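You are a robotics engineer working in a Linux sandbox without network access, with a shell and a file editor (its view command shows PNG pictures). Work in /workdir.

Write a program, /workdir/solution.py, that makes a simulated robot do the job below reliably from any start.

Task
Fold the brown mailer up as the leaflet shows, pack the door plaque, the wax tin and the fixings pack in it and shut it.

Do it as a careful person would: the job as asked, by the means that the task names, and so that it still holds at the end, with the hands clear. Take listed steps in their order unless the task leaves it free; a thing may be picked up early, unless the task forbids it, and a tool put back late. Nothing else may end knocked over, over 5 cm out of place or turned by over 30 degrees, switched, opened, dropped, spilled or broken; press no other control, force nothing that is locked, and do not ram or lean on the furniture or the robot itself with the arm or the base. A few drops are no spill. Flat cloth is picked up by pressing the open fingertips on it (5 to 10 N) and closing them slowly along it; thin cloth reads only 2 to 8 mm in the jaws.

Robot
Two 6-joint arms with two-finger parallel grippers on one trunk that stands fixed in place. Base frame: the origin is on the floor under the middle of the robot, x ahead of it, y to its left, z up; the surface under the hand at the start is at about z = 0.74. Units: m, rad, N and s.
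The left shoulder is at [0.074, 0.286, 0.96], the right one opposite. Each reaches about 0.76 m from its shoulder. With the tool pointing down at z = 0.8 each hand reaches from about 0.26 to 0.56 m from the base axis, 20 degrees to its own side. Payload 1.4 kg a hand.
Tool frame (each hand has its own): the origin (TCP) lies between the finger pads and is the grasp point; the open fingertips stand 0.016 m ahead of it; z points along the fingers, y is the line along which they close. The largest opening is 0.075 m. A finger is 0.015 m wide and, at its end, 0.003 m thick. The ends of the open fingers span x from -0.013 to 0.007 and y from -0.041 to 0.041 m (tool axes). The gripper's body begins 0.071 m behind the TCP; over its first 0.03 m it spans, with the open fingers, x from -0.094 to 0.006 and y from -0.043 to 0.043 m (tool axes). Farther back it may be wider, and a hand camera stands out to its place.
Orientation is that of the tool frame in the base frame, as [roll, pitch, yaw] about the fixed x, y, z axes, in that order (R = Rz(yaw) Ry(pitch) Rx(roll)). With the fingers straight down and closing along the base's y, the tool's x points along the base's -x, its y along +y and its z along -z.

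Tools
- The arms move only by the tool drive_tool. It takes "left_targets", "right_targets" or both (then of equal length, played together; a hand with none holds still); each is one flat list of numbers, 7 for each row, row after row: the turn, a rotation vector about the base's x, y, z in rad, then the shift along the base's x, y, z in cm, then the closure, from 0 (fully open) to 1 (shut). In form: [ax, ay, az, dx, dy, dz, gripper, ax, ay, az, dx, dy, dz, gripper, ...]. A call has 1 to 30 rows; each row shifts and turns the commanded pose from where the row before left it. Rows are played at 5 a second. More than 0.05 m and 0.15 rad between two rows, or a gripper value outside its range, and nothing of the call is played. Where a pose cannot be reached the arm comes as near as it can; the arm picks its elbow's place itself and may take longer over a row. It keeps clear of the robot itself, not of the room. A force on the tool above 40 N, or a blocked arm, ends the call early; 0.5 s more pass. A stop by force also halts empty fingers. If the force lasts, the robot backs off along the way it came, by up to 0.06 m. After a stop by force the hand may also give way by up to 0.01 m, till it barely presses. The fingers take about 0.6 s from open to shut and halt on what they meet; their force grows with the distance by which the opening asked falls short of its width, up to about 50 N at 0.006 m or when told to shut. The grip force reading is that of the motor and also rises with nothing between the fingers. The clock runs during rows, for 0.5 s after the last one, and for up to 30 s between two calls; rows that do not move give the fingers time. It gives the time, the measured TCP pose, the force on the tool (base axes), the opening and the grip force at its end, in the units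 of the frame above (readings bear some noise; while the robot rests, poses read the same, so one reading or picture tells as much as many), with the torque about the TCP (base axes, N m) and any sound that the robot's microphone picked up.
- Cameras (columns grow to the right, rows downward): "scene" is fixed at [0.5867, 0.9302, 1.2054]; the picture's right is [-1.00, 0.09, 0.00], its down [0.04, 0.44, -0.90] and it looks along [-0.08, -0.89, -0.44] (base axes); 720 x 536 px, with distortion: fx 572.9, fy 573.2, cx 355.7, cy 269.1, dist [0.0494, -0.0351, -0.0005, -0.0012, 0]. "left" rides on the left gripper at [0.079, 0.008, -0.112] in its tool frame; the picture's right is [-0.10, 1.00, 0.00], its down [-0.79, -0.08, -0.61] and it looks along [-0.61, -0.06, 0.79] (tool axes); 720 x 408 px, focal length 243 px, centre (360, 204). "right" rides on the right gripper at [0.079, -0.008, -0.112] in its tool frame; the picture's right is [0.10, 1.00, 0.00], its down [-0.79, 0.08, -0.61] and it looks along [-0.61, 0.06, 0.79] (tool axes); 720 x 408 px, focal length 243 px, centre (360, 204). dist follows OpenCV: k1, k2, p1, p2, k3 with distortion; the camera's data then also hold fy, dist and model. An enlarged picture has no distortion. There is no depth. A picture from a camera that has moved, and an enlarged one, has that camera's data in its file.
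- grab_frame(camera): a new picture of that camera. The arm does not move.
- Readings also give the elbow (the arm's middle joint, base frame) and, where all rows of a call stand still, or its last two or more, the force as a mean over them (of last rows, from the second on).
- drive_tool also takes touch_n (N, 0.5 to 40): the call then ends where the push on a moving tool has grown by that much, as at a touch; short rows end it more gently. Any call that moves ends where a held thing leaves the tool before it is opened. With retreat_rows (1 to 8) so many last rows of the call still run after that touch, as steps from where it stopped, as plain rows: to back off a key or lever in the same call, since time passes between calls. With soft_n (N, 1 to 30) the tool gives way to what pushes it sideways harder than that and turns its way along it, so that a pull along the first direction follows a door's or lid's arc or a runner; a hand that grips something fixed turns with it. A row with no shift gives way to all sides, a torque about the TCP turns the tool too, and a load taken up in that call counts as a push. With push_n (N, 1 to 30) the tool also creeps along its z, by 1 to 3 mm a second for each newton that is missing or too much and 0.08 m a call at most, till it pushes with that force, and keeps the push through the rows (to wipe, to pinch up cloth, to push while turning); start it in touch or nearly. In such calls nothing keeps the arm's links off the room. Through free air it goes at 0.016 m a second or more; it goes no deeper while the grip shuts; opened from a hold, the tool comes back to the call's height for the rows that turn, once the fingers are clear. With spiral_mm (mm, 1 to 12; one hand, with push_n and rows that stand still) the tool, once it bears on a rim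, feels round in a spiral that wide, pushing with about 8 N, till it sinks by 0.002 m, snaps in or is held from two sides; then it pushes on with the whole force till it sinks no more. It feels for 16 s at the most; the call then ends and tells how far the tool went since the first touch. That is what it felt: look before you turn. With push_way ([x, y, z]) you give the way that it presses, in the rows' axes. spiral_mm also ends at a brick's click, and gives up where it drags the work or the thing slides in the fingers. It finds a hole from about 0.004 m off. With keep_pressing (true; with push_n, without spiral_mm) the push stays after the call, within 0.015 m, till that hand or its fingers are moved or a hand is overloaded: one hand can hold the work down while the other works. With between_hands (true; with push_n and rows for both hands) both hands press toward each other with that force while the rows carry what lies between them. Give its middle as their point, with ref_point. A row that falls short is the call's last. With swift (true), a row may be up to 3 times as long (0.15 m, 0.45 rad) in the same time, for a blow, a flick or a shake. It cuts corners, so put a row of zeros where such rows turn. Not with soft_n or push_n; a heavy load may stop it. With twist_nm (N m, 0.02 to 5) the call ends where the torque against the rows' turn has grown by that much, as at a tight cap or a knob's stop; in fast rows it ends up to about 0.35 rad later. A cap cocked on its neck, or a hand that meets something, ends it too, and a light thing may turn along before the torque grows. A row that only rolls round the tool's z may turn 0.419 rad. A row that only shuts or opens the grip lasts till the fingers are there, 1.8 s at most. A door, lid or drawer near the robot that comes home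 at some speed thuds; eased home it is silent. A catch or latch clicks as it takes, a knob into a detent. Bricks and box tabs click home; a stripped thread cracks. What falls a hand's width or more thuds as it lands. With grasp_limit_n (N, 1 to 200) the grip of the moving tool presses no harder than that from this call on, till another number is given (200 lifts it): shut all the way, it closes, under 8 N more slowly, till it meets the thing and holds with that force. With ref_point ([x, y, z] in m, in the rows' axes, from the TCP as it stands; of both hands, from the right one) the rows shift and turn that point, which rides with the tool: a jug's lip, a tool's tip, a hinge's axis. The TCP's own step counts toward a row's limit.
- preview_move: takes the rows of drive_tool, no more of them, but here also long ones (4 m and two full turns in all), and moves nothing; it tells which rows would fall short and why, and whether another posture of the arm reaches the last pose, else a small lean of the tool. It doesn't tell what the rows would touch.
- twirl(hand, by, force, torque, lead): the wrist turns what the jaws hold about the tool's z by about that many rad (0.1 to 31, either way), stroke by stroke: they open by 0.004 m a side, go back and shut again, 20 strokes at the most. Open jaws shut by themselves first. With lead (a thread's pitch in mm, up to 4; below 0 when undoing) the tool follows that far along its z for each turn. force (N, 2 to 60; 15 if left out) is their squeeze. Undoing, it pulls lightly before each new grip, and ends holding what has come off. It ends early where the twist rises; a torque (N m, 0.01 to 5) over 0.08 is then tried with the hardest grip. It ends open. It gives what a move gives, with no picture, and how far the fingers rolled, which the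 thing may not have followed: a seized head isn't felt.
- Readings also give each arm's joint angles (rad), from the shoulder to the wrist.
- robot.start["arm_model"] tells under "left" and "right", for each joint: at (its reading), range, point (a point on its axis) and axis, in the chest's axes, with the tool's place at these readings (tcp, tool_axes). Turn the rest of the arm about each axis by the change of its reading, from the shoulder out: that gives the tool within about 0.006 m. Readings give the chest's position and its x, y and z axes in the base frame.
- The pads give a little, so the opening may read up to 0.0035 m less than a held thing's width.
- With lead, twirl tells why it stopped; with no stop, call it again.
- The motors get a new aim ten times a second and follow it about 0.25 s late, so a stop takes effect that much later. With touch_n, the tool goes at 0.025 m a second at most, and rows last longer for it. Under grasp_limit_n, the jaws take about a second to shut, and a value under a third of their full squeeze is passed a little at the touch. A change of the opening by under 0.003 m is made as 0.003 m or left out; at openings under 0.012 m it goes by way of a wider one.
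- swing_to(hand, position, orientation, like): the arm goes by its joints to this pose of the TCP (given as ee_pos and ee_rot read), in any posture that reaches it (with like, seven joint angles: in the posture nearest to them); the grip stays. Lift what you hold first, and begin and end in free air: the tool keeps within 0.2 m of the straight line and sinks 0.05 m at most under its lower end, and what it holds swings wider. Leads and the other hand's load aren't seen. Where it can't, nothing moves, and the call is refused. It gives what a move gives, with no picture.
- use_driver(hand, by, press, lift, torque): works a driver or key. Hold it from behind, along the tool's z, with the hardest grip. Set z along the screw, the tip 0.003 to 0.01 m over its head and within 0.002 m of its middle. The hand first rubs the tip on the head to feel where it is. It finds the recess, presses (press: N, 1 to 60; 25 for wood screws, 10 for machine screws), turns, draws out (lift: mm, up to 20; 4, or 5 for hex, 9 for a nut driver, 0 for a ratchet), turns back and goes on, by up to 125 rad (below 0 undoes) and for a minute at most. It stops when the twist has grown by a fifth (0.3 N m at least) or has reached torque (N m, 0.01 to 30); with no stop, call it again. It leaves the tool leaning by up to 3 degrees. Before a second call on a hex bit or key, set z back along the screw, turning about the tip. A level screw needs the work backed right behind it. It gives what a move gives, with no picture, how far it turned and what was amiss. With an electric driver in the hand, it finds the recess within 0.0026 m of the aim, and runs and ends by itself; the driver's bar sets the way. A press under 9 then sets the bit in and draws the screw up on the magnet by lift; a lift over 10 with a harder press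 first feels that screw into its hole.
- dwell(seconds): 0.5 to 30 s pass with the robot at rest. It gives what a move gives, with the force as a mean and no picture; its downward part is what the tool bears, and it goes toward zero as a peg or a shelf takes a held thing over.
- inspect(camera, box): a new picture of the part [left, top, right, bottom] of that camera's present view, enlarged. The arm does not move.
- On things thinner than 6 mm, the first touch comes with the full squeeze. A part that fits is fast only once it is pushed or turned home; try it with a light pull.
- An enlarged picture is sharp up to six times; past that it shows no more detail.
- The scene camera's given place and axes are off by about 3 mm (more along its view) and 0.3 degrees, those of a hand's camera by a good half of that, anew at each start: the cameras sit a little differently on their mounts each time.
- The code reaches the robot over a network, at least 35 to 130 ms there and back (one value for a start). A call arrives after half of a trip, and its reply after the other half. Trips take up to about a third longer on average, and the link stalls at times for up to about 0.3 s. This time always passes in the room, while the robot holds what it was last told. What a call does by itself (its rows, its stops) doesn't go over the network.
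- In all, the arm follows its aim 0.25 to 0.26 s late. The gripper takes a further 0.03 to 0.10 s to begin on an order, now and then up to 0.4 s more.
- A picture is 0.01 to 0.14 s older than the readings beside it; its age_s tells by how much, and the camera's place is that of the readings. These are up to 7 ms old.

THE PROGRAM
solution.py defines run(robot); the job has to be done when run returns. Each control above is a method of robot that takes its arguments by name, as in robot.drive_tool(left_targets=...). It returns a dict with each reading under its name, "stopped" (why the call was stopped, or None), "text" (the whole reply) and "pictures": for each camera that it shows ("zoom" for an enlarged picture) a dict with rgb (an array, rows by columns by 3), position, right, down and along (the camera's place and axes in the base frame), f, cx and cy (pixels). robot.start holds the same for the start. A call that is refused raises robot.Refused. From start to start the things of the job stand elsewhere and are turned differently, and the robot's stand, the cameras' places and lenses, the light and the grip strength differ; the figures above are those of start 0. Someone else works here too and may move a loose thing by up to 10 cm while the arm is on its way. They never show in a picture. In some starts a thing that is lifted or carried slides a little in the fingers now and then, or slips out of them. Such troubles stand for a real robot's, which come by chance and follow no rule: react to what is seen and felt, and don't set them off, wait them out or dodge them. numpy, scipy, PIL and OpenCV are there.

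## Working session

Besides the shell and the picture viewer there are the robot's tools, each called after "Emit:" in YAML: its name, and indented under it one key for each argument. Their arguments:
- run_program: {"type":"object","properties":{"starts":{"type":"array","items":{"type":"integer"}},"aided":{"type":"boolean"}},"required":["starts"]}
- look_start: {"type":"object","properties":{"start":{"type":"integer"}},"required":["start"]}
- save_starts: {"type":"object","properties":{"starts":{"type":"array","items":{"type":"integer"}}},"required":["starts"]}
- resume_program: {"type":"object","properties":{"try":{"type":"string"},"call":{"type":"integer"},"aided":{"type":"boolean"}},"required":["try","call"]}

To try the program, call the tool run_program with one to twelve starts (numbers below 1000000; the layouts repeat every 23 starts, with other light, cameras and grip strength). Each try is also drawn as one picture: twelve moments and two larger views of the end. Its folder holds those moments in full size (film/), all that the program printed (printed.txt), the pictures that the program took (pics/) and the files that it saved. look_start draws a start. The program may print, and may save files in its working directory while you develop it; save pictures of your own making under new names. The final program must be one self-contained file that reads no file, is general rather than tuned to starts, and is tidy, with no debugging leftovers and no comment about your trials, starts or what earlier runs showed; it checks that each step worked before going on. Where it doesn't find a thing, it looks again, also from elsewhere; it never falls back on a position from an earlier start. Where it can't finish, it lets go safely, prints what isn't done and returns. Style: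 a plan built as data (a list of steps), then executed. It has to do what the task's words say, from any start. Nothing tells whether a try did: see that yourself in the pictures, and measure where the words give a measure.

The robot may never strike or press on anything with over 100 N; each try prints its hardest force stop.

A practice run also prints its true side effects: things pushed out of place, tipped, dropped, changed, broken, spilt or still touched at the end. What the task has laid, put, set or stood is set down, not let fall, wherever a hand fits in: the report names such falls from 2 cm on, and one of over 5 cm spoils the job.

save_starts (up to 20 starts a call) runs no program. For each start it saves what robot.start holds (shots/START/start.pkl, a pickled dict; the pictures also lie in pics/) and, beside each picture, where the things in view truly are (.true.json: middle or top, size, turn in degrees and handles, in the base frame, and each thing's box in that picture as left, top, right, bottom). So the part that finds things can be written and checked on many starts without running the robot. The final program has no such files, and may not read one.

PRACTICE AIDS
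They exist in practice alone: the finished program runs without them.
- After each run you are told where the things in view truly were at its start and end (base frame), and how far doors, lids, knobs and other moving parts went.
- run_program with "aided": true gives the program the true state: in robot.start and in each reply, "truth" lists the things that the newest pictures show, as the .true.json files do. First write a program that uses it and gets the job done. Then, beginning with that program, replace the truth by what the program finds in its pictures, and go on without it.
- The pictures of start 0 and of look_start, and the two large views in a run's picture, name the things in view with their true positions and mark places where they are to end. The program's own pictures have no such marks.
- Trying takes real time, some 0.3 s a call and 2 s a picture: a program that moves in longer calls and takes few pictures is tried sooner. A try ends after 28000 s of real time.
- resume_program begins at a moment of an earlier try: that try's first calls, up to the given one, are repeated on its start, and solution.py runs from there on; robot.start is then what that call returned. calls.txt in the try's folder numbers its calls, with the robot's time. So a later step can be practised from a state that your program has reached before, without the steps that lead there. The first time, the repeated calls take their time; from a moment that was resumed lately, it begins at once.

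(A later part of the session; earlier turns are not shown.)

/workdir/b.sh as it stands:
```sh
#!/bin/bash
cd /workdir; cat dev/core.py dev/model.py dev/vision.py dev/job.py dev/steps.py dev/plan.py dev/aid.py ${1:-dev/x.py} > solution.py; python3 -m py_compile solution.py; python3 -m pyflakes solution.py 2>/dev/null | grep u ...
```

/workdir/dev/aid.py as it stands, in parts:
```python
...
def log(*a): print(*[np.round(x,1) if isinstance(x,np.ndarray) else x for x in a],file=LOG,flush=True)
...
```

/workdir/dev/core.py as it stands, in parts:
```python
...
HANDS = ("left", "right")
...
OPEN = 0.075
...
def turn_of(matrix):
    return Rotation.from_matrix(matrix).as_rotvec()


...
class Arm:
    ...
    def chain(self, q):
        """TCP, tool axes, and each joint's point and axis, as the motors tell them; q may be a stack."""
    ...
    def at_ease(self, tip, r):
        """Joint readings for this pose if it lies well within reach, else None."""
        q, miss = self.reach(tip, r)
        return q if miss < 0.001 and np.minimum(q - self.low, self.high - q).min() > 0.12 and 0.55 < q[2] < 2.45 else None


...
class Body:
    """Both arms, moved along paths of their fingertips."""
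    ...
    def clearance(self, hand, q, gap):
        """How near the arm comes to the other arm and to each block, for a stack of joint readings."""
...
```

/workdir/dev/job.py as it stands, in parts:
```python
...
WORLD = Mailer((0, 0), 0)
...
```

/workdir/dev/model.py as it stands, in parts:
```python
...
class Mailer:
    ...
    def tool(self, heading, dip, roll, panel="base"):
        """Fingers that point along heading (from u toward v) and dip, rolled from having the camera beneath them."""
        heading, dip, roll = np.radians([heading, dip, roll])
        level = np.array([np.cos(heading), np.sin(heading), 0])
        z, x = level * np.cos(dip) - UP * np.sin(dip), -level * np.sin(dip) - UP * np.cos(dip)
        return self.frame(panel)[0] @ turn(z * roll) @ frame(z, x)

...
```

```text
truly, at the end (base frame, m): brown mailer middle [0.376, 0.142, 0.741], turned -96.0 degrees; order board middle [0.35, -0.286, 0.748], turned 178.0 degrees; brown mailer left wall top middle [0.387, 0.247, 0.815], turned to 82.3 degrees (shut 90.0, open 0.0); brown mailer right wall top middle [0.365, 0.037, 0.815], turned to 81.6 degrees (shut 90.0, open 0.0); brown mailer left outer wall middle [0.387, 0.25, 0.778], turned to 89.7 degrees (shut 90.0, open 0.0); brown mailer left inner wall middle [0.386, 0.243, 0.779], turned to 97.1 degrees (shut 90.0, open 0.0); brown mailer left lid wing middle [0.386, 0.239, 0.785], turned to 89.2 degrees (shut 90.0, open 0.0); brown mailer right outer wall middle [0.365, 0.034, 0.778], turned to 89.7 degrees (shut 90.0, open 0.0); brown mailer right front ear middle [0.328, 0.041, 0.777], turned to 89.6 degrees (shut 90.0, open 0.0); brown mailer right inner wall middle [0.365, 0.041, 0.779], turned to 97.7 degrees (shut 90.0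, open 0.0); brown mailer lid middle [0.376, 0.142, 0.812], turned to 91.0 degrees (shut 90.0, open 0.0); brown mailer front wall middle [0.309, 0.149, 0.778], turned to 89.3 degrees (shut 90.0, open 0.0); brown mailer tuck flap middle [0.312, 0.148, 0.777], turned to 88.7 degrees (shut 90.0, open 0.0); brown mailer back wall middle [0.441, 0.135, 0.778], turned to 91.0 degrees (shut 90.0, open 0.0)
truly, parts that move: brown mailer left front ear turns from 90 (shut) to 0 (open) degrees: -0 at the start, -0 to 136.7 on the way, 89.6 at the end; brown mailer left outer wall turns from 90 (shut) to 0 (open) degrees: -0 at the start, -0 to 90.3 on the way, 89.7 at the end; brown mailer left wall top turns from 90 (shut) to 0 (open) degrees: -0 at the start, -0 to 99.1 on the way, 82.3 at the end; brown mailer front wall turns from 90 (shut) to 0 (open) degrees: 0 at the start, 0 to 130.5 on the way, 89.3 at the end; brown mailer left inner wall turns from 90 (shut) to 0 (open) degrees: -0 at the start, -0 to 111 on the way, 97.1 at the end; brown mailer left back ear turns from 90 (shut) to 0 (open) degrees: 0 at the start, -32.8 to 139.1 on the way, 89.6 at the end; brown mailer back wall turns from 90 (shut) to 0 (open) degrees: -0 at the start, -0 to 148.3 on the way, 91 at the end; brown mailer right front ear turns from 90 (shut) to 0 (open) degrees: -0 at the start, -0 to 142.5 on the way, 89.6 at the end
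Trouble while trying to pack the fixings pack: stopped in row 5 (right hand): the held thing left the tool; the commanded pose is now the measured one
The mailer is folded, packed and shut.

start 28: the program ran to its end; ended at 1061 s after 604 calls; force stops 0; side effects: none; picture: runs/084_start28/film.png
truly, at the start (base frame, m): brown mailer middle [0.444, 0.097, 0.741], turned -68.0 degrees; door plaque middle [0.565, -0.219, 0.765], turned 102.0 degrees; brown mailer inside top [0.448, 0.099, 0.743], turned -68.0 degrees; wax tin middle [0.486, -0.232, 0.765], turned 99.0 degrees; fixings pack middle [0.407, -0.244, 0.765], turned 94.0 degrees; brown mailer front wall middle [0.349, 0.059, 0.741], turned to 0.0 degrees (shut 90.0, open 0.0); brown mailer left front ear middle [0.299, 0.184, 0.741], turned to -0.0 degrees (shut 90.0, open 0.0); order board middle [0.486, -0.232, 0.748], turned 99.0 degrees; brown mailer left outer wall middle [0.39, 0.232, 0.741], turned to 0.0 degrees (shut 90.0, open 0.0); brown mailer left wall top middle [0.375, 0.269, 0.741], turned to 0.0 degrees (shut 90.0, open 0.0); brown mailer right front ear middle [0.401, -0.066, 0.741], turned to -0.0 degrees (shut 90.0, open 0.0); brown mailer left inner wall middle [0.36, 0.305, 0.741], turned to 0.0 degrees (shut 90.0, open 0.0); brown mailer back wall middle [0.54, 0.136, 0.741], turned to -0.0 degrees (shut 90.0, open 0.0); brown mailer right inner wall middle [0.529, -0.11, 0.741], turned to 0.0 degrees (shut 90.0, open 0.0); brown mailer left back ear middle [0.488, 0.261, 0.741], turned to 0.0 degrees (shut 90.0, open 0.0); brown mailer right outer wall middle [0.499, -0.037, 0.741], turned to 0.0 degrees (shut 90.0, open 0.0)
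truly, at the end (base frame, m): brown mailer middle [0.381, 0.135, 0.741], turned -97.0 degrees; order board middle [0.486, -0.232, 0.748], turned 99.0 degrees; brown mailer left wall top middle [0.393, 0.24, 0.815], turned to 81.2 degrees (shut 90.0, open 0.0); brown mailer right wall top middle [0.369, 0.031, 0.815], turned to 82.6 degrees (shut 90.0, open 0.0); brown mailer left front ear middle [0.357, 0.244, 0.777], turned to 89.6 degrees (shut 90.0, open 0.0); brown mailer left outer wall middle [0.393, 0.243, 0.778], turned to 89.7 degrees (shut 90.0, open 0.0); brown mailer left inner wall middle [0.393, 0.236, 0.78], turned to 98.2 degrees (shut 90.0, open 0.0); brown mailer left lid wing middle [0.393, 0.232, 0.785], turned to 89.7 degrees (shut 90.0, open 0.0); brown mailer right outer wall middle [0.369, 0.027, 0.778], turned to 89.7 degrees (shut 90.0, open 0.0); brown mailer right front ear middle [0.333, 0.035, 0.777], turned to 89.6 degrees (shut 90.0, open 0.0); brown mailer right inner wall middle [0.37, 0.034, 0.779], turned to 96.8 degrees (shut 90.0, open 0.0); brown mailer lid middle [0.381, 0.135, 0.812], turned to 91.0 degrees (shut 90.0, open 0.0); brown mailer front wall middle [0.315, 0.143, 0.778], turned to 89.3 degrees (shut 90.0, open 0.0); brown mailer tuck flap middle [0.318, 0.142, 0.777], turned to 88.7 degrees (shut 90.0, open 0.0); brown mailer back wall middle [0.447, 0.128, 0.778], turned to 91.0 degrees (shut 90.0, open 0.0)
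truly, parts that move: brown mailer front wall turns from 90 (shut) to 0 (open) degrees: 0 at the start, 0 to 132.4 on the way, 89.3 at the end; brown mailer left front ear turns from 90 (shut) to 0 (open) degrees: -0 at the start, -0 to 139.4 on the way, 89.6 at the end; brown mailer left outer wall turns from 90 (shut) to 0 (open) degrees: 0 at the start, 0 to 90.3 on the way, 89.7 at the end; brown mailer left wall top turns from 90 (shut) to 0 (open) degrees: 0 at the start, 0 to 99.1 on the way, 81.2 at the end; brown mailer right front ear turns from 90 (shut) to 0 (open) degrees: -0 at the start, -0 to 143.9 on the way, 89.6 at the end; brown mailer left inner wall turns from 90 (shut) to 0 (open) degrees: 0 at the start, 0 to 110.1 on the way, 98.2 at the end; brown mailer back wall turns from 90 (shut) to 0 (open) degrees: -0 at the start, -0 to 148.4 on the way, 91 at the end; brown mailer right inner wall turns from 90 (shut) to 0 (open) degrees: 0 at the start, 0 to 106.3 on the way, 96.8 at the end
The mailer is folded, packed and shut.

start 29: the program ran to its end; ended at 943 s after 508 calls; force stops 0; side effects: none; picture: runs/084_start29/film.png
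truly, at the start (base frame, m): brown mailer middle [0.349, 0.086, 0.741], turned -67.0 degrees; door plaque middle [0.39, -0.305, 0.765], turned 88.0 degrees; brown mailer inside top [0.352, 0.087, 0.743], turned -67.0 degrees; wax tin middle [0.31, -0.299, 0.765], turned 85.0 degrees; fixings pack middle [0.23, -0.292, 0.765], turned 80.0 degrees; brown mailer front wall middle [0.254, 0.045, 0.741], turned to 0.0 degrees (shut 90.0, open 0.0); brown mailer right front ear middle [0.308, -0.078, 0.741], turned to -0.0 degrees (shut 90.0, open 0.0); order board middle [0.31, -0.299, 0.748], turned 85.0 degrees; brown mailer right outer wall middle [0.406, -0.048, 0.741], turned to 0.0 degrees (shut 90.0, open 0.0); brown mailer left front ear middle [0.202, 0.17, 0.741], turned to -0.0 degrees (shut 90.0, open 0.0); brown mailer right wall top middle [0.421, -0.084, 0.741], turned to 0.0 degrees (shut 90.0, open 0.0); brown mailer left outer wall middle [0.292, 0.219, 0.741], turned to 0.0 degrees (shut 90.0, open 0.0); brown mailer back wall middle [0.444, 0.126, 0.741], turned to -0.0 degrees (shut 90.0, open 0.0); brown mailer right inner wall middle [0.437, -0.12, 0.741], turned to 0.0 degrees (shut 90.0, open 0.0); brown mailer right back ear middle [0.495, 0.001, 0.741], turned to 0.0 degrees (shut 90.0, open 0.0); brown mailer left wall top middle [0.276, 0.256, 0.741], turned to 0.0 degrees (shut 90.0, open 0.0)
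truly, at the end (base frame, m): brown mailer middle [0.382, 0.14, 0.741], turned -90.0 degrees; door plaque middle [0.385, 0.196, 0.751], turned -1.0 degrees; brown mailer inside top [0.386, 0.14, 0.743], turned -90.0 degrees; wax tin middle [0.386, 0.135, 0.751], turned -5.0 degrees; fixings pack middle [0.23, -0.292, 0.765], turned 80.0 degrees; order board middle [0.31, -0.299, 0.748], turned 85.0 degrees; brown mailer left lid wing middle [0.45, 0.265, 0.88], turned to 0.0 degrees (shut 90.0, open 0.0); brown mailer right lid wing middle [0.449, 0.016, 0.88], turned to 0.0 degrees (shut 90.0, open 0.0); brown mailer left wall top middle [0.382, 0.246, 0.815], turned to 80.9 degrees (shut 90.0, open 0.0); brown mailer left front ear middle [0.346, 0.246, 0.777], turned to 89.6 degrees (shut 90.0, open 0.0); brown mailer right wall top middle [0.382, 0.035, 0.815], turned to 82.0 degrees (shut 90.0, open 0.0); brown mailer left outer wall middle [0.382, 0.249, 0.778], turned to 89.7 degrees (shut 90.0, open 0.0); brown mailer left inner wall middle [0.382, 0.242, 0.78], turned to 98.4 degrees (shut 90.0, open 0.0); brown mailer left back ear middle [0.419, 0.245, 0.777], turned to 89.6 degrees (shut 90.0, open 0.0); brown mailer right outer wall middle [0.382, 0.032, 0.778], turned to 89.7 degrees (shut 90.0, open 0.0); brown mailer right inner wall middle [0.382, 0.039, 0.779], turned to 97.3 degrees (shut 90.0, open 0.0)
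truly, parts that move: brown mailer front wall turns from 90 (shut) to 0 (open) degrees: 0 at the start, 0 to 134.2 on the way, 89.4 at the end; brown mailer right front ear turns from 90 (shut) to 0 (open) degrees: -0 at the start, -0.3 to 143.8 on the way, 89.6 at the end; brown mailer right outer wall turns from 90 (shut) to 0 (open) degrees: 0 at the start, 0 to 90.3 on the way, 89.7 at the end; brown mailer left front ear turns from 90 (shut) to 0 (open) degrees: -0 at the start, -0.3 to 140 on the way, 89.6 at the end; brown mailer right wall top turns from 90 (shut) to 0 (open) degrees: 0 at the start, 0 to 99.5 on the way, 82 at the end; brown mailer left outer wall turns from 90 (shut) to 0 (open) degrees: 0 at the start, 0 to 90.3 on the way, 89.7 at the end; brown mailer back wall turns from 90 (shut) to 0 (open) degrees: -0 at the start, -0 to 147.3 on the way, 89 at the end; brown mailer right inner wall turns from 90 (shut) to 0 (open) degrees: 0 at the start, 0 to 107.8 on the way, 97.3 at the end
Trouble while trying to pack the door plaque: stopped in row 5 (right hand): the held thing left the tool; the commanded pose is now the measured one
Trouble while trying to pack the fixings pack: the left hand finds no free way
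Trouble while trying to pack the fixings pack: the left hand finds no free way
Trouble while trying to pack the fixings pack: the left hand finds no free way
Trouble while trying to pack the fixings pack: the left hand finds no free way
Trouble while trying to pack the fixings pack: the left hand finds no free way
Not done: pack the fixings pack; set the box straight; fold the left wing; fold the right wing; fold the tuck; turn the box; shut the lid; take the hands clear

start 30: the program ran to its end; ended at 1129 s after 616 calls; force stops 0; side effects: none; picture: runs/084_start30/film.png
truly, at the start (base frame, m): brown mailer middle [0.293, 0.131, 0.741], turned -103.0 degrees; door plaque middle [0.227, -0.204, 0.765], turned -93.0 degrees; brown mailer inside top [0.297, 0.131, 0.743], turned -103.0 degrees; wax tin middle [0.306, -0.212, 0.765], turned -96.0 degrees; fixings pack middle [0.386, -0.22, 0.765], turned -101.0 degrees; order board middle [0.306, -0.212, 0.748], turned -96.0 degrees; brown mailer back wall middle [0.394, 0.108, 0.741], turned to -0.0 degrees (shut 90.0, open 0.0); brown mailer right outer wall middle [0.26, -0.01, 0.741], turned to 0.0 degrees (shut 90.0, open 0.0); brown mailer right back ear middle [0.362, -0.023, 0.741], turned to 0.0 degrees (shut 90.0, open 0.0); brown mailer right inner wall middle [0.242, -0.087, 0.741], turned to 0.0 degrees (shut 90.0, open 0.0); brown mailer front wall middle [0.193, 0.155, 0.741], turned to 0.0 degrees (shut 90.0, open 0.0); brown mailer right wall top middle [0.251, -0.049, 0.741], turned to 0.0 degrees (shut 90.0, open 0.0); brown mailer lid middle [0.492, 0.085, 0.741], turned to 0.0 degrees (shut 90.0, open 0.0); brown mailer left back ear middle [0.423, 0.24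, 0.741], turned to 0.0 degrees (shut 90.0, open 0.0); brown mailer right front ear middle [0.163, 0.023, 0.741], turned to -0.0 degrees (shut 90.0, open 0.0); brown mailer left outer wall middle [0.326, 0.273, 0.741], turned to 0.0 degrees (shut 90.0, open 0.0)
truly, at the end (base frame, m): brown mailer middle [0.377, 0.139, 0.741], turned -96.0 degrees; order board middle [0.306, -0.212, 0.748], turned -96.0 degrees; brown mailer left wall top middle [0.388, 0.244, 0.815], turned to 80.2 degrees (shut 90.0, open 0.0); brown mailer left front ear middle [0.351, 0.247, 0.777], turned to 89.6 degrees (shut 90.0, open 0.0); brown mailer right wall top middle [0.366, 0.034, 0.815], turned to 81.7 degrees (shut 90.0, open 0.0); brown mailer left outer wall middle [0.388, 0.247, 0.778], turned to 89.7 degrees (shut 90.0, open 0.0); brown mailer left inner wall middle [0.387, 0.24, 0.78], turned to 99.1 degrees (shut 90.0, open 0.0); brown mailer right outer wall middle [0.366, 0.031, 0.778], turned to 89.7 degrees (shut 90.0, open 0.0); brown mailer right front ear middle [0.33, 0.038, 0.777], turned to 89.6 degrees (shut 90.0, open 0.0); brown mailer right inner wall middle [0.367, 0.038, 0.779], turned to 97.7 degrees (shut 90.0, open 0.0); brown mailer lid middle [0.377, 0.139, 0.812], turned to 91.0 degrees (shut 90.0, open 0.0); brown mailer front wall middle [0.31, 0.146, 0.778], turned to 89.3 degrees (shut 90.0, open 0.0); brown mailer tuck flap middle [0.313, 0.146, 0.777], turned to 88.7 degrees (shut 90.0, open 0.0); brown mailer back wall middle [0.442, 0.132, 0.778], turned to 91.0 degrees (shut 90.0, open 0.0)
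truly, parts that move: brown mailer back wall turns from 90 (shut) to 0 (open) degrees: -0 at the start, -0 to 147.2 on the way, 91 at the end; brown mailer right outer wall turns from 90 (shut) to 0 (open) degrees: 0 at the start, 0 to 89.9 on the way, 89.7 at the end; brown mailer right back ear turns from 90 (shut) to 0 (open) degrees: 0 at the start, -27.9 to 142 on the way, 89.6 at the end; brown mailer right inner wall turns from 90 (shut) to 0 (open) degrees: 0 at the start, 0 to 108.5 on the way, 97.7 at the end; brown mailer front wall turns from 90 (shut) to 0 (open) degrees: 0 at the start, 0 to 129.8 on the way, 89.3 at the end; brown mailer right wall top turns from 90 (shut) to 0 (open) degrees: 0 at the start, 0 to 98.1 on the way, 81.7 at the end; brown mailer lid turns from 90 (shut) to 0 (open) degrees: 0 at the start, -9.4 to 91 on the way, 91 at the end; brown mailer left back ear turns from 90 (shut) to 0 (open) degrees: 0 at the start, -27.9 to 138.5 on the way, 89.6 at the end
Trouble while trying to measure the left arm: a pose was out of reach
Trouble while trying to fold the left front ear in: the left hand finds no free way
The mailer is folded, packed and shut.

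start 31: the program ran to its end; ended at 1023 s after 584 calls; force stops 0; side effects: none; picture: runs/084_start31/film.png
truly, at the start (base frame, m): brown mailer middle [0.376, 0.112, 0.741], turned -59.0 degrees; door plaque middle [0.474, -0.234, 0.765], turned 93.0 degrees; brown mailer inside top [0.38, 0.114, 0.743], turned -59.0 degrees; wax tin middle [0.394, -0.234, 0.765], turned 90.0 degrees; fixings pack middle [0.314, -0.234, 0.765], turned 85.0 degrees; brown mailer front wall middle [0.288, 0.059, 0.741], turned to 0.0 degrees (shut 90.0, open 0.0); brown mailer left front ear middle [0.22, 0.175, 0.741], turned to -0.0 degrees (shut 90.0, open 0.0); brown mailer right front ear middle [0.359, -0.056, 0.741], turned to -0.0 degrees (shut 90.0, open 0.0); brown mailer left outer wall middle [0.301, 0.236, 0.741], turned to 0.0 degrees (shut 90.0, open 0.0); brown mailer right outer wall middle [0.451, -0.012, 0.741], turned to 0.0 degrees (shut 90.0, open 0.0); brown mailer back wall middle [0.465, 0.165, 0.741], turned to -0.0 degrees (shut 90.0, open 0.0); order board middle [0.394, -0.234, 0.748], turned 90.0 degrees; brown mailer left wall top middle [0.281, 0.27, 0.741], turned to 0.0 degrees (shut 90.0, open 0.0); brown mailer right wall top middle [0.472, -0.046, 0.741], turned to 0.0 degrees (shut 90.0, open 0.0); brown mailer left back ear middle [0.394, 0.28, 0.741], turned to 0.0 degrees (shut 90.0, open 0.0); brown mailer right back ear middle [0.533, 0.049, 0.741], turned to 0.0 degrees (shut 90.0, open 0.0)
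truly, at the end (base frame, m): brown mailer middle [0.375, 0.14, 0.741], turned -96.0 degrees; order board middle [0.394, -0.234, 0.748], turned 90.0 degrees; brown mailer left wall top middle [0.386, 0.244, 0.815], turned to 81.3 degrees (shut 90.0, open 0.0); brown mailer right wall top middle [0.364, 0.035, 0.815], turned to 83.2 degrees (shut 90.0, open 0.0); brown mailer left front ear middle [0.35, 0.248, 0.777], turned to 89.6 degrees (shut 90.0, open 0.0); brown mailer left outer wall middle [0.387, 0.248, 0.778], turned to 89.7 degrees (shut 90.0, open 0.0); brown mailer left inner wall middle [0.386, 0.24, 0.78], turned to 98.1 degrees (shut 90.0, open 0.0); brown mailer right outer wall middle [0.363, 0.032, 0.778], turned to 89.7 degrees (shut 90.0, open 0.0); brown mailer right inner wall middle [0.364, 0.039, 0.779], turned to 96.2 degrees (shut 90.0, open 0.0); brown mailer right lid wing middle [0.365, 0.043, 0.785], turned to 89.5 degrees (shut 90.0, open 0.0); brown mailer lid middle [0.375, 0.14, 0.812], turned to 91.0 degrees (shut 90.0, open 0.0); brown mailer front wall middle [0.308, 0.147, 0.778], turned to 89.3 degrees (shut 90.0, open 0.0); brown mailer tuck flap middle [0.311, 0.147, 0.777], turned to 88.7 degrees (shut 90.0, open 0.0); brown mailer back wall middle [0.44, 0.133, 0.778], turned to 91.0 degrees (shut 90.0, open 0.0)
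truly, parts that move: brown mailer front wall turns from 90 (shut) to 0 (open) degrees: 0 at the start, 0 to 133.7 on the way, 89.3 at the end; brown mailer left front ear turns from 90 (shut) to 0 (open) degrees: -0 at the start, -0 to 140 on the way, 89.6 at the end; brown mailer right front ear turns from 90 (shut) to 0 (open) degrees: -0 at the start, -0 to 146.3 on the way, 89.6 at the end; brown mailer left outer wall turns from 90 (shut) to 0 (open) degrees: 0 at the start, 0 to 90.3 on the way, 89.7 at the end; brown mailer right outer wall turns from 90 (shut) to 0 (open) degrees: 0 at the start, 0 to 90.3 on the way, 89.7 at the end; brown mailer back wall turns from 90 (shut) to 0 (open) degrees: -0 at the start, -0 to 147.4 on the way, 91 at the end; brown mailer left wall top turns from 90 (shut) to 0 (open) degrees: 0 at the start, 0 to 98.9 on the way, 81.3 at the end; brown mailer right wall top turns from 90 (shut) to 0 (open) degrees: 0 at the start, 0 to 99 on the way, 83.2 at the end
The mailer is folded, packed and shut.

start 32: the program ran to its end; ended at 319 s after 206 calls; force stops 0; side effects: none; picture: runs/084_start32/film.png
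truly, at the start (base frame, m): brown mailer middle [0.407, 0.065, 0.741], turned -50.0 degrees; door plaque middle [0.303, -0.377, 0.765], turned -27.0 degrees; brown mailer inside top [0.41, 0.067, 0.743], turned -50.0 degrees; wax tin middle [0.343, -0.308, 0.765], turned -30.0 degrees; fixings pack middle [0.384, -0.239, 0.765], turned -35.0 degrees; order board middle [0.343, -0.308, 0.748], turned -30.0 degrees; brown mailer front wall middle [0.328, -0.001, 0.741], turned to 0.0 degrees (shut 90.0, open 0.0); brown mailer left front ear middle [0.242, 0.103, 0.741], turned to -0.0 degrees (shut 90.0, open 0.0); brown mailer left outer wall middle [0.314, 0.176, 0.741], turned to 0.0 degrees (shut 90.0, open 0.0); brown mailer right front ear middle [0.416, -0.104, 0.741], turned to -0.0 degrees (shut 90.0, open 0.0); brown mailer left wall top middle [0.288, 0.206, 0.741], turned to 0.0 degrees (shut 90.0, open 0.0); brown mailer left inner wall middle [0.263, 0.236, 0.741], turned to 0.0 degrees (shut 90.0, open 0.0); brown mailer right outer wall middle [0.5, -0.046, 0.741], turned to 0.0 degrees (shut 90.0, open 0.0); brown mailer back wall middle [0.486, 0.131, 0.741], turned to -0.0 degrees (shut 90.0, open 0.0); brown mailer left back ear middle [0.398, 0.234, 0.741], turned to 0.0 degrees (shut 90.0, open 0.0); brown mailer right wall top middle [0.526, -0.077, 0.741], turned to 0.0 degrees (shut 90.0, open 0.0)
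truly, at the end (base frame, m): brown mailer middle [0.396, 0.182, 0.742], turned -25.0 degrees; door plaque middle [0.303, -0.377, 0.765], turned -27.0 degrees; brown mailer inside top [0.398, 0.186, 0.743], turned -25.0 degrees; wax tin middle [0.343, -0.308, 0.765], turned -30.0 degrees; fixings pack middle [0.384, -0.239, 0.765], turned -35.0 degrees; order board middle [0.343, -0.308, 0.748], turned -30.0 degrees; brown mailer left lid wing middle [0.369, 0.421, 0.742], turned to 0.0 degrees (shut 90.0, open 0.0); brown mailer left back ear middle [0.316, 0.331, 0.742], turned to 0.0 degrees (shut 90.0, open 0.0); brown mailer lid middle [0.482, 0.368, 0.742], turned to -0.0 degrees (shut 90.0, open 0.0); brown mailer tuck flap middle [0.523, 0.457, 0.742], turned to 0.0 degrees (shut 90.0, open 0.0); brown mailer left inner wall middle [0.193, 0.276, 0.742], turned to 0.0 degrees (shut 90.0, open 0.0); brown mailer left wall top middle [0.228, 0.259, 0.742], turned to -0.0 degrees (shut 90.0, open 0.0); brown mailer left outer wall middle [0.265, 0.243, 0.742], turned to 0.0 degrees (shut 90.0, open 0.0); brown mailer back wall middle [0.439, 0.276, 0.742], turned to -0.0 degrees (shut 90.0, open 0.0); brown mailer right front ear middle [0.477, 0.033, 0.742], turned to 0.1 degrees (shut 90.0, open 0.0); brown mailer front wall middle [0.353, 0.089, 0.742], turned to 0.0 degrees (shut 90.0, open 0.0)
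truly, parts that move: brown mailer front wall turns from 90 (shut) to 0 (open) degrees: 0 at the start, 0 to 0.1 on the way, 0 at the end; brown mailer left front ear turns from 90 (shut) to 0 (open) degrees: -0 at the start, -0 to -0 on the way, 0 at the end; brown mailer left outer wall turns from 90 (shut) to 0 (open) degrees: 0 at the start, 0 to 0 on the way, 0 at the end; brown mailer right front ear turns from 90 (shut) to 0 (open) degrees: -0 at the start, -0 to 0.2 on the way, 0.1 at the end; brown mailer left wall top turns from 90 (shut) to 0 (open) degrees: 0 at the start, 0 to 0 on the way, -0 at the end; brown mailer left inner wall turns from 90 (shut) to 0 (open) degrees: 0 at the start, 0 to 0 on the way, 0 at the end; brown mailer right outer wall turns from 90 (shut) to 0 (open) degrees: 0 at the start, 0 to 0 on the way, 0 at the end; brown mailer back wall turns from 90 (shut) to 0 (open) degrees: -0 at the start, -0 to -0 on the way, -0 at the end
Trouble while trying to bend the lid off the table: a pose was out of reach
Trouble while trying to bend the lid off the table: a pose was out of reach
Trouble while trying to bend the lid off the table: a pose was out of reach
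Trouble while trying to bend the lid off the table: a pose was out of reach
Trouble while trying to bend the lid off the table: a pose was out of reach
Trouble while trying to bend the lid off the table: a pose was out of reach
Not done: bend the lid off the table; raise the back wall; fold the back wall up; crease the front wall; fold the front wall up; turn the mailer; fold the left back ear in; fold the left front ear in; fold the right back ear in; fold the right front ear in; make room on the right; raise the right side wall; bring the mailer to the middle; raise the left side wall; draw the back wall upright; roll the left inner wall down; roll the right inner wall down; pack the door plaque; pack the wax tin; pack the fixings pack; set the box straight; fold the left wing; fold the right wing; fold the tuck; turn the box; shut the lid; take the hands clear

start 33: the program ran to its end; ended at 1108 s after 610 calls; force stops 0; side effects: none; picture: runs/084_start33/film.png
truly, at the start (base frame, m): brown mailer middle [0.401, 0.211, 0.741], turned -66.0 degrees; door plaque middle [0.523, -0.138, 0.765], turned 101.0 degrees; brown mailer inside top [0.405, 0.213, 0.743], turned -66.0 degrees; wax tin middle [0.443, -0.148, 0.765], turned 98.0 degrees; fixings pack middle [0.364, -0.159, 0.765], turned 93.0 degrees; brown mailer front wall middle [0.307, 0.17, 0.741], turned to 0.0 degrees (shut 90.0, open 0.0); brown mailer right front ear middle [0.362, 0.047, 0.741], turned to -0.0 degrees (shut 90.0, open 0.0); brown mailer right outer wall middle [0.46, 0.079, 0.741], turned to 0.0 degrees (shut 90.0, open 0.0); brown mailer left front ear middle [0.254, 0.294, 0.741], turned to -0.0 degrees (shut 90.0, open 0.0); brown mailer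 back wall middle [0.496, 0.253, 0.741], turned to -0.0 degrees (shut 90.0, open 0.0); brown mailer left outer wall middle [0.343, 0.344, 0.741], turned to 0.0 degrees (shut 90.0, open 0.0); brown mailer right wall top middle [0.476, 0.042, 0.741], turned to 0.0 degrees (shut 90.0, open 0.0); brown mailer right back ear middle [0.549, 0.129, 0.741], turned to 0.0 degrees (shut 90.0, open 0.0); brown mailer left wall top middle [0.327, 0.381, 0.741], turned to 0.0 degrees (shut 90.0, open 0.0); brown mailer right inner wall middle [0.491, 0.006, 0.741], turned to 0.0 degrees (shut 90.0, open 0.0); brown mailer left back ear middle [0.44, 0.376, 0.741], turned to 0.0 degrees (shut 90.0, open 0.0)
truly, at the end (base frame, m): brown mailer middle [0.366, 0.14, 0.741], turned -97.0 degrees; order board middle [0.443, -0.148, 0.748], turned 98.0 degrees; brown mailer left wall top middle [0.379, 0.244, 0.815], turned to 80.0 degrees (shut 90.0, open 0.0); brown mailer right wall top middle [0.353, 0.036, 0.815], turned to 83.2 degrees (shut 90.0, open 0.0); brown mailer left outer wall middle [0.38, 0.248, 0.778], turned to 89.7 degrees (shut 90.0, open 0.0); brown mailer left inner wall middle [0.379, 0.241, 0.78], turned to 99.4 degrees (shut 90.0, open 0.0); brown mailer right outer wall middle [0.352, 0.032, 0.778], turned to 89.7 degrees (shut 90.0, open 0.0); brown mailer right front ear middle [0.316, 0.04, 0.777], turned to 89.6 degrees (shut 90.0, open 0.0); brown mailer right inner wall middle [0.353, 0.039, 0.779], turned to 96.2 degrees (shut 90.0, open 0.0); brown mailer lid middle [0.366, 0.14, 0.812], turned to 91.0 degrees (shut 90.0, open 0.0); brown mailer front wall middle [0.3, 0.149, 0.778], turned to 89.3 degrees (shut 90.0, open 0.0); brown mailer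 tuck flap middle [0.303, 0.148, 0.777], turned to 88.7 degrees (shut 90.0, open 0.0); brown mailer back wall middle [0.431, 0.132, 0.778], turned to 91.0 degrees (shut 90.0, open 0.0)
truly, parts that move: brown mailer front wall turns from 90 (shut) to 0 (open) degrees: 0 at the start, 0 to 133.3 on the way, 89.3 at the end; brown mailer right front ear turns from 90 (shut) to 0 (open) degrees: -0 at the start, -0 to 144.2 on the way, 89.6 at the end; brown mailer right outer wall turns from 90 (shut) to 0 (open) degrees: 0 at the start, 0 to 90.2 on the way, 89.7 at the end; brown mailer left front ear turns from 90 (shut) to 0 (open) degrees: -0 at the start, -0 to 137.9 on the way, 89.6 at the end; brown mailer back wall turns from 90 (shut) to 0 (open) degrees: -0 at the start, -0 to 148.4 on the way, 91 at the end; brown mailer left outer wall turns from 90 (shut) to 0 (open) degrees: 0 at the start, 0 to 90.3 on the way, 89.7 at the end; brown mailer right wall top turns from 90 (shut) to 0 (open) degrees: 0 at the start, 0 to 98.2 on the way, 83.2 at the end; brown mailer right back ear turns from 90 (shut) to 0 (open) degrees: 0 at the start, -33.1 to 145.8 on the way, 89.6 at the end
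Trouble while trying to pack the wax tin: stopped in row 5 (right hand): the held thing left the tool; the commanded pose is now the measured one
The mailer is folded, packed and shut.

start 34: the program ran to its end; ended at 131 s after 96 calls; force stops 0; side effects: none; picture: runs/084_start34/film.png
truly, at the start (base frame, m): brown mailer middle [0.349, 0.274, 0.741], turned -77.0 degrees; door plaque middle [0.385, -0.171, 0.765], turned -82.0 degrees; brown mailer inside top [0.353, 0.275, 0.743], turned -77.0 degrees; wax tin middle [0.465, -0.164, 0.765], turned -85.0 degrees; fixings pack middle [0.545, -0.157, 0.765], turned -90.0 degrees; brown mailer front wall middle [0.25, 0.25, 0.741], turned to 0.0 degrees (shut 90.0, open 0.0); brown mailer right outer wall middle [0.383, 0.133, 0.741], turned to 0.0 degrees (shut 90.0, open 0.0); brown mailer right front ear middle [0.282, 0.119, 0.741], turned to -0.0 degrees (shut 90.0, open 0.0); brown mailer back wall middle [0.45, 0.298, 0.741], turned to -0.0 degrees (shut 90.0, open 0.0); brown mailer right wall top middle [0.393, 0.095, 0.741], turned to 0.0 degrees (shut 90.0, open 0.0); brown mailer right back ear middle [0.48, 0.167, 0.741], turned to 0.0 degrees (shut 90.0, open 0.0); brown mailer left front ear middle [0.219, 0.382, 0.741], turned to -0.0 degrees (shut 90.0, open 0.0); brown mailer left outer wall middle [0.316, 0.415, 0.741], turned to 0.0 degrees (shut 90.0, open 0.0); brown mailer right inner wall middle [0.402, 0.056, 0.741], turned to 0.0 degrees (shut 90.0, open 0.0); brown mailer left back ear middle [0.417, 0.429, 0.741], turned to 0.0 degrees (shut 90.0, open 0.0); brown mailer left wall top middle [0.306, 0.454, 0.741], turned to 0.0 degrees (shut 90.0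, open 0.0)
truly, at the end (base frame, m): brown mailer middle [0.268, 0.279, 0.742], turned -43.0 degrees; door plaque middle [0.385, -0.171, 0.765], turned -82.0 degrees; brown mailer inside top [0.271, 0.282, 0.743], turned -43.0 degrees; wax tin middle [0.465, -0.164, 0.765], turned -85.0 degrees; fixings pack middle [0.545, -0.157, 0.765], turned -90.0 degrees; brown mailer left lid wing middle [0.318, 0.514, 0.742], turned to 0.0 degrees (shut 90.0, open 0.0); brown mailer left back ear middle [0.24, 0.446, 0.742], turned to 0.0 degrees (shut 90.0, open 0.0); brown mailer lid middle [0.408, 0.428, 0.742], turned to 0.0 degrees (shut 90.0, open 0.0); brown mailer back wall middle [0.339, 0.354, 0.742], turned to -0.0 degrees (shut 90.0, open 0.0); order board middle [0.465, -0.164, 0.748], turned -85.0 degrees; brown mailer left outer wall middle [0.163, 0.378, 0.742], turned to -0.0 degrees (shut 90.0, open 0.0); brown mailer tuck flap middle [0.475, 0.499, 0.742], turned to 0.0 degrees (shut 90.0, open 0.0); brown mailer left wall top middle [0.134, 0.406, 0.741], turned to -0.0 degrees (shut 90.0, open 0.0); brown mailer left inner wall middle [0.105, 0.433, 0.741], turned to 0.0 degrees (shut 90.0, open 0.0); brown mailer right lid wing middle [0.5, 0.343, 0.742], turned to 0.0 degrees (shut 90.0, open 0.0); brown mailer right back ear middle [0.436, 0.261, 0.742], turned to 0.0 degrees (shut 90.0, open 0.0)
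truly, parts that move: brown mailer front wall turns from 90 (shut) to 0 (open) degrees: 0 at the start, 0 to 0 on the way, 0 at the end; brown mailer right outer wall turns from 90 (shut) to 0 (open) degrees: 0 at the start, 0 to 0 on the way, -0 at the end; brown mailer right front ear turns from 90 (shut) to 0 (open) degrees: -0 at the start, -0 to -0 on the way, -0 at the end; brown mailer back wall turns from 90 (shut) to 0 (open) degrees: -0 at the start, -0 to -0 on the way, -0 at the end; brown mailer right wall top turns from 90 (shut) to 0 (open) degrees: 0 at the start, 0 to 0 on the way, 0 at the end; brown mailer right back ear turns from 90 (shut) to 0 (open) degrees: 0 at the start, 0 to 0 on the way, 0 at the end; brown mailer left front ear turns from 90 (shut) to 0 (open) degrees: -0 at the start, -0 to -0 on the way, 0 at the end; brown mailer left outer wall turns from 90 (shut) to 0 (open) degrees: 0 at the start, 0 to 0 on the way, -0 at the end
Trouble while trying to lay the blank out: a pose was out of reach
Trouble while trying to lay the blank out: a pose was out of reach
Trouble while trying to lay the blank out: a pose was out of reach
Not done: lay the blank out; measure the right arm; bend the lid off the table; raise the back wall; fold the back wall up; crease the front wall; fold the front wall up; turn the mailer; fold the left back ear in; fold the left front ear in; fold the right back ear in; fold the right front ear in; make room on the right; raise the right side wall; bring the mailer to the middle; raise the left side wall; draw the back wall upright; roll the left inner wall down; roll the right inner wall down; pack the door plaque; pack the wax tin; pack the fixings pack; set the box straight; fold the left wing; fold the right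 wing; fold the tuck; turn the box; shut the lid; take the hands clear
```

```bash
cd /workdir; python3 sum.py 084 7 | cut -c1-170; for s in 24 25; do grep -A9 '== fold the front wall up $' runs/084_start$s/log.txt | cut -c1-170; done; grep -B1 -A10 '== bend the lid off the table $' runs/084_start32/log.txt | cut -c1-250;  tail -22 runs/084_start34/log.txt | head -14| cut -c1-250
```

```text
24 (L1) t466 low0.65 Not done: fold the front wall up; turn the mailer; fold the left back 
  lay the blank out: see#82 0.72 s190/254  err [-15,2] 0.8 
  retry 1 fold the front wall up (from 210)
  retry 2 fold the front wall up (from 210)
  fold the front wall up (from 210): GAVE UP fold the front wall up
25 (L2) t500 low0.65 Not done: fold the front wall up; turn the mailer; fold the left back 
  lay the blank out: see#84 0.71 s167/224  err [-16,-1] 0.8 
  retry 1 bend the lid off the table (from 144)
  retry 1 fold the front wall up (from 235)
  retry 2 fold the front wall up (from 235)
  fold the front wall up (from 235): GAVE UP fold the front wall up
27 (L4) t1092 low0.67 The mailer is folded, packed and shut.
  retry 1 bend the lid off the table (from 98)
  pack the fixings pack (from 449): TROUBLE stopped in row 5 (right hand): the held thing left the tool; the commanded pose is now the measured one
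  retry 1 pack the fixings pack (from 449)
28 (L5) t1048 low0.61 The mailer is folded, packed and shut.
29 (L6) t855 low0.61 Not done: pack the fixings pack; set the box straight; fold the left w
  pack the door plaque (from 397): TROUBLE stopped in row 5 (right hand): the held thing left the tool; the commanded pose is now the measured one
  retry 1 pack the door plaque (from 397)
  pack the fixings pack (from 474): TROUBLE the left hand finds no free way
  retry 1 pack the fixings pack (from 474)
  pack the fixings pack (from 474): TROUBLE the left hand finds no free way
  retry 2 pack the fixings pack (from 474)
  pack the fixings pack (from 474): TROUBLE the left hand finds no free way
30 (L7) t1116 low0.62 The mailer is folded, packed and shut.
  measure the left arm: !#7 left hand out of reach, approached as far as the arm can: row 9 (row 9: the arm would meet the robot's body; shor
  measure the left arm (from 6): TROUBLE a pose was out of reach
  retry 1 measure the left arm (from 6)
  fold the left front ear in (from 271): TROUBLE the left hand finds no free way
  retry 1 fold the left front ear in (from 271)
31 (L8) t1010 low0.66 The mailer is folded, packed and shut.
  lay the blank out: see#75 0.71 s173/233  err [-17,-2] 0.8 
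32 (L9) t173 low0.64 Not done: bend the lid off the table; raise the back wall; fold the ba
  lay the blank out: see#71 0.82 s206/241 l61/75  err [15,-6] 0.6 
  bend the lid off the t: !#124 right hand out of reach, approached as far as the arm can: row 6 (row 6: the arm would meet the robot's body; s
  bend the lid off the table (from 120): TROUBLE a pose was out of reach
  retry 1 bend the lid off the table (from 120)
  bend the lid off the t: !#137 right hand out of reach, approached as far as the arm can: row 7 (row 7: the arm would meet the robot's body; s
  bend the lid off the table (from 120): TROUBLE a pose was out of reach
  retry 2 bend the lid off the table (from 120)
33 (L10) t1095 low0.64 The mailer is folded, packed and shut.
  lay the blank out: see#68 0.79 s192/234  err [-17,-2] 0.7 
  pack the wax tin (from 415): TROUBLE stopped in row 5 (right hand): the held thing left the tool; the commanded pose is now the measured one
  retry 1 pack the wax tin (from 415)
34 (L11) t81 low0.67 Not done: lay the blank out; measure the right arm; bend the lid off t
  lay the blank out: !#61 left hand out of reach, approached as far as the arm can: row 5 (row 5: the arm would meet the robot's body; sho
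  lay the blank out (from 40): TROUBLE a pose was out of reach
  retry 1 lay the blank out (from 40)
  lay the blank out: !#73 left hand out of reach, approached as far as the arm can: row 5 (row 5: the arm would meet the robot's body; sho
  lay the blank out (from 40): TROUBLE a pose was out of reach
  retry 2 lay the blank out (from 40)
  lay the blank out: !#86 left hand out of reach, approached as far as the arm can: row 5 (row 5: the arm would meet the robot's body; sho
== fold the front wall up 
#214 t350 hold L[-45,8,0] e[-5,0,-2] F[1,-1,22] | front=18 back=87 lid=1 RBE=-17 LBE=-18 | 405,189,-24.7  
#217 t360 table R[66,-139,22] e[11,13,23] F[-2,-3,12] | front=18 back=87 lid=1 RBE=-17 LBE=-18 | 405,189,-24.7  
#224 t381 held L[-45,8,0] e[-5,0,-2] F[0,-1,24] R[55,-27,40] e[0,2,-1] F[1,2,-1] | front=18 back=87 lid=1 RBE=-17 LBE=-18 | 405,189,-24.7  
   see#230 0.73 s222/286 l55/75 r60/88 front=17~0.77 err [-1,-1] -0.1 
#230 t387 free R[53,-138,79] e[-2,-3,-3] F[1,1,-1] | front=17 back=87 lid=1 RBE=-17 LBE=-18 | 404,188,-24.8  
== fold the front wall up 1
#235 t395 hold L[-46,6,0] e[-6,-2,-2] F[0,-1,21] | front=17 back=87 lid=1 RBE=-17 LBE=-18 | 404,188,-24.8  
#238 t399 table R[66,-139,21] e[11,13,23] F[-3,-3,9] | front=17 back=87 lid=1 RBE=-17 LBE=-18 | 404,188,-24.8  
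#245 t420 held L[-45,6,0] e[-5,-2,-2] F[0,-1,22] R[53,-33,36] e[-2,-4,-5] F[0,2,0] | front=17 back=87 lid=1 RBE=-17 LBE=-18 | 404,188,-24.8  
== fold the front wall up 
#239 t385 hold L[-45,8,1] e[-5,0,-1] F[2,0,23] | front=18 back=88 tuck=-1 RBE=-15 LBE=-16 | 408,179,-26.2  
#243 t395 table R[61,-138,19] e[6,14,21] F[-2,0,7] | front=18 back=88 tuck=-1 RBE=-15 LBE=-16 | 408,179,-26.2  
#250 t415 held L[-46,8,1] e[-6,0,-2] F[1,-1,23] R[56,-30,43] e[1,-1,1] F[0,2,-1] | front=18 back=88 tuck=-1 RBE=-15 LBE=-16 | 408,179,-26.2  
   see#256 0.73 s215/270 l61/81 r55/90 front=16~0.75 err [0,0] -0.1 
#256 t422 free R[54,-137,80] e[-1,-1,-3] F[1,1,-1] | front=16 back=88 lid=1 RBE=-15 LBE=-16 | 408,179,-26.2  
== fold the front wall up 1
#262 t430 hold L[-47,7,1] e[-7,-1,-2] F[0,1,21] | front=16 back=88 lid=1 RBE=-15 LBE=-16 | 408,179,-26.2  
#265 t434 table R[58,-141,19] e[3,11,20] F[-2,-1,9] | front=16 back=88 lid=1 RBE=-15 LBE=-16 | 408,179,-26.2  
#272 t455 held L[-47,7,1] e[-7,-1,-2] F[0,0,24] R[56,-28,39] e[1,1,-2] F[1,1,0] | front=16 back=88 lid=1 RBE=-15 LBE=-16 | 408,179,-26.2  
cal [-6,0,3,-64,-40,-24,-10,3,3,1,-3,4,0,0,2,1,0,0,1,0,-10,102,27,-32,22,7,-6,-5,-2,0,-3,-2,1,2,1,1,1,1,2,-5,-2,-1]
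== bend the lid off the table 
   !#124 right hand out of reach, approached as far as the arm can: row 6 (row 6: the arm would meet the robot's body; short by 0.022 m and 0.07 rad)
TROUBLE a pose was out of reach
   see#133 0.72 s173/211 l40/54 r50/92  err [0,-2] 0.1 
== bend the lid off the table 1
   !#137 right hand out of reach, approached as far as the arm can: row 7 (row 7: the arm would meet the robot's body; short by 0.034 m and 0.105 rad)
TROUBLE a pose was out of reach
   see#146 0.71 s171/210 l40/53 r50/92  err [0,-1] 0.0 
== bend the lid off the table 2
   !#152 right hand out of reach, approached as far as the arm can: row 6 (row 6: the arm would meet the robot's body; short by 0.006 m and 0.017 rad)
TROUBLE a pose was out of reach
#40 t60 free L[-234,4,229] e[0,-1,1] F[0,-1,0] |  | 349,271,-76.6  
SAVED 40
cal [-3,-4,-3,65,-27,61,16,2,-6,1,-6,2,-1,0,1,0,-1,0,0,0,0,0,0,0,0,0,0,0,0,0,0,0,0,0,0,0,-2,1,3,-2,1,-2]
== lay the blank out 
#45 t67 hold L[-107,239,0] e[1,-4,-2] F[-1,0,8] |  | 349,271,-76.6  
#46 t70 dragged L[-198,155,0] e[1,7,-1] F[0,3,7] |  | 349,271,-76.6  
   see#48 0.74 s173/225  err [-12,9] 0.1 
#54 t79 hold L[-108,239,0] e[0,-4,-2] F[-1,0,7] |  | 309,280,-60.3  
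#55 t81 dragged L[-198,150,0] e[1,2,-1] F[0,2,7] |  | 309,280,-60.3  
   see#57 0.67 s177/255  err [-14,2] 0.6 
   !#61 left hand out of reach, approached as far as the arm can: row 5 (row 5: the arm would meet the robot's body; short by 0.004 m and 0.017 rad)
TROUBLE a pose was out of reach
   see#69 0.68 s197/282 l31/42  err [0,0] -0.0 
== lay the blank out 1
```

```bash
cd /workdir && cat > dev/e11.py <<'P'
def run(robot):
    b=Body(robot); rng=np.random.default_rng(1); out=[]
    for k in range(900):
        hand=HANDS[k%2]; a=b.arms[hand]; sg=1 if hand=='left' else -1
        for _ in range(200):
            tip=np.array([.45,sg*rng.uniform(-.3,.45),rng.choice([.74,.77,.8,.85,.92,1.0])]); R=WORLD.tool(rng.uniform(-180,180),rng.uniform(25,90),rng.uniform(-180,180))
            q=a.at_ease(tip,R)
            if q is not None and b.clearance(hand,q[None],OPEN)[0,2]>.03 and abs(q[5])<1.9: break
        path=np.linspace(a.q,q,7)[1:]; p,r=a.read_p,a.read_r; rows=[]
        for qq in path:
            p2,r2=a.chain(qq)[:2]; rows.append([*turn_of(r2@r.T),*(p2-p)*100,0]); p,r=p2,r2
        rows+=[[0,0,0,-1.5,0,0,0]]*24
        try: rep=robot.preview_move(**{hand+'_targets':np.ravel(rows).tolist()})
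        except robot.Refused as e: log('ref',e); continue
        out.append((hand,q,p,r,rep['text']))
        if k<3: log(rep['text'][:900])
    pickle.dump(out,open('probe.pkl','wb'))
P
./b.sh dev/e11.py; cat dev/d2.py
```

```text
import pickle,json
for f in ('core','model','vision','job'): exec(open(f'/workdir/dev/{f}.py').read())
np.set_printoptions(suppress=True,linewidth=200,precision=2)
ST=pickle.load(open('/workdir/shots/0/start.pkl','rb'))
class R: start=ST
b=Body(R)
for h in HANDS:
    a=b.arms[h]; out=unit((HOME[h]-a.points[0])*[1,1,0]); a.aim=a.reach(HOME[h],frame(.2*out-UP,-out))[0]
def TJ(i,cam='scene'):
    J=json.load(open(f'/workdir/shots/{i}/pics/000_{cam}.true.json')); J=J if isinstance(J,list) else J.get('things',J.get('truth')); return {t['name']:t for t in J}
def vw(h,q):
    a=b.arms[h]; c,r=a.balls(q[None],0); return View(dict(f=243,cx=360,cy=204,rgb=np.zeros((408,720,3),'u1')),*a.camera(q),c[0],r)
```

Emit:
run_program:
  starts: [0]
  aided: true

```text
start 0: the program ran to its end; ended at 72 s after 900 calls; force stops 0; side effects: none; picture: runs/085_start0/film.png
truly, at the start (base frame, m): brown mailer middle [0.434, 0.152, 0.741], turned -29.0 degrees; door plaque middle [0.393, -0.33, 0.765], turned 16.0 degrees; brown mailer inside top [0.435, 0.155, 0.743], turned -29.0 degrees; wax tin middle [0.374, -0.252, 0.765], turned 13.0 degrees; fixings pack middle [0.356, -0.174, 0.765], turned 8.0 degrees; order board middle [0.374, -0.252, 0.748], turned 13.0 degrees; brown mailer left front ear middle [0.266, 0.128, 0.741], turned to -0.0 degrees (shut 90.0, open 0.0); brown mailer front wall middle [0.384, 0.062, 0.741], turned to 0.0 degrees (shut 90.0, open 0.0); brown mailer left outer wall middle [0.307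, 0.222, 0.741], turned to -0.0 degrees (shut 90.0, open 0.0); brown mailer left wall top middle [0.272, 0.241, 0.741], turned to 0.0 degrees (shut 90.0, open 0.0); brown mailer left inner wall middle [0.237, 0.26, 0.741], turned to -0.0 degrees (shut 90.0, open 0.0); brown mailer right front ear middle [0.502, -0.003, 0.741], turned to -0.0 degrees (shut 90.0, open 0.0); brown mailer left back ear middle [0.365, 0.306, 0.741], turned to 0.0 degrees (shut 90.0, open 0.0); brown mailer back wall middle [0.484, 0.242, 0.741], turned to -0.0 degrees (shut 90.0, open 0.0); brown mailer right outer wall middle [0.56, 0.082, 0.741], turned to 0.0 degrees (shut 90.0, open 0.0); brown mailer right wall top middle [0.595, 0.062, 0.741], turned to 0.0 degrees (shut 90.0, open 0.0)
truly, at the end (base frame, m): brown mailer middle [0.434, 0.152, 0.741], turned -29.0 degrees; door plaque middle [0.393, -0.33, 0.765], turned 16.0 degrees; brown mailer inside top [0.435, 0.155, 0.743], turned -29.0 degrees; wax tin middle [0.374, -0.252, 0.765], turned 13.0 degrees; fixings pack middle [0.356, -0.174, 0.765], turned 8.0 degrees; order board middle [0.374, -0.252, 0.748], turned 13.0 degrees; brown mailer left front ear middle [0.266, 0.128, 0.741], turned to -0.0 degrees (shut 90.0, open 0.0); brown mailer front wall middle [0.384, 0.062, 0.741], turned to 0.0 degrees (shut 90.0, open 0.0); brown mailer left outer wall middle [0.307, 0.222, 0.741], turned to -0.0 degrees (shut 90.0, open 0.0); brown mailer left wall top middle [0.272, 0.241, 0.741], turned to 0.0 degrees (shut 90.0, open 0.0); brown mailer left inner wall middle [0.237, 0.26, 0.741], turned to -0.0 degrees (shut 90.0, open 0.0); brown mailer right front ear middle [0.502, -0.003, 0.741], turned to -0.0 degrees (shut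 90.0, open 0.0); brown mailer left back ear middle [0.365, 0.306, 0.741], turned to 0.0 degrees (shut 90.0, open 0.0); brown mailer back wall middle [0.484, 0.242, 0.741], turned to -0.0 degrees (shut 90.0, open 0.0); brown mailer right outer wall middle [0.56, 0.082, 0.741], turned to 0.0 degrees (shut 90.0, open 0.0); brown mailer right wall top middle [0.595, 0.062, 0.741], turned to 0.0 degrees (shut 90.0, open 0.0)
truly, parts that move: brown mailer left front ear turns from 90 (shut) to 0 (open) degrees: -0 at the start, -0 to -0 on the way, -0 at the end; brown mailer front wall turns from 90 (shut) to 0 (open) degrees: 0 at the start, 0 to 0 on the way, 0 at the end; brown mailer left outer wall turns from 90 (shut) to 0 (open) degrees: -0 at the start, -0 to -0 on the way, -0 at the end; brown mailer left wall top turns from 90 (shut) to 0 (open) degrees: 0 at the start, 0 to 0 on the way, 0 at the end; brown mailer left inner wall turns from 90 (shut) to 0 (open) degrees: -0 at the start, -0 to -0 on the way, -0 at the end; brown mailer right front ear turns from 90 (shut) to 0 (open) degrees: -0 at the start, -0 to -0 on the way, -0 at the end; brown mailer left back ear turns from 90 (shut) to 0 (open) degrees: 0 at the start, 0 to 0 on the way, 0 at the end; brown mailer back wall turns from 90 (shut) to 0 (open) degrees: -0 at the start, -0 to -0 on the way, -0 at the end
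```

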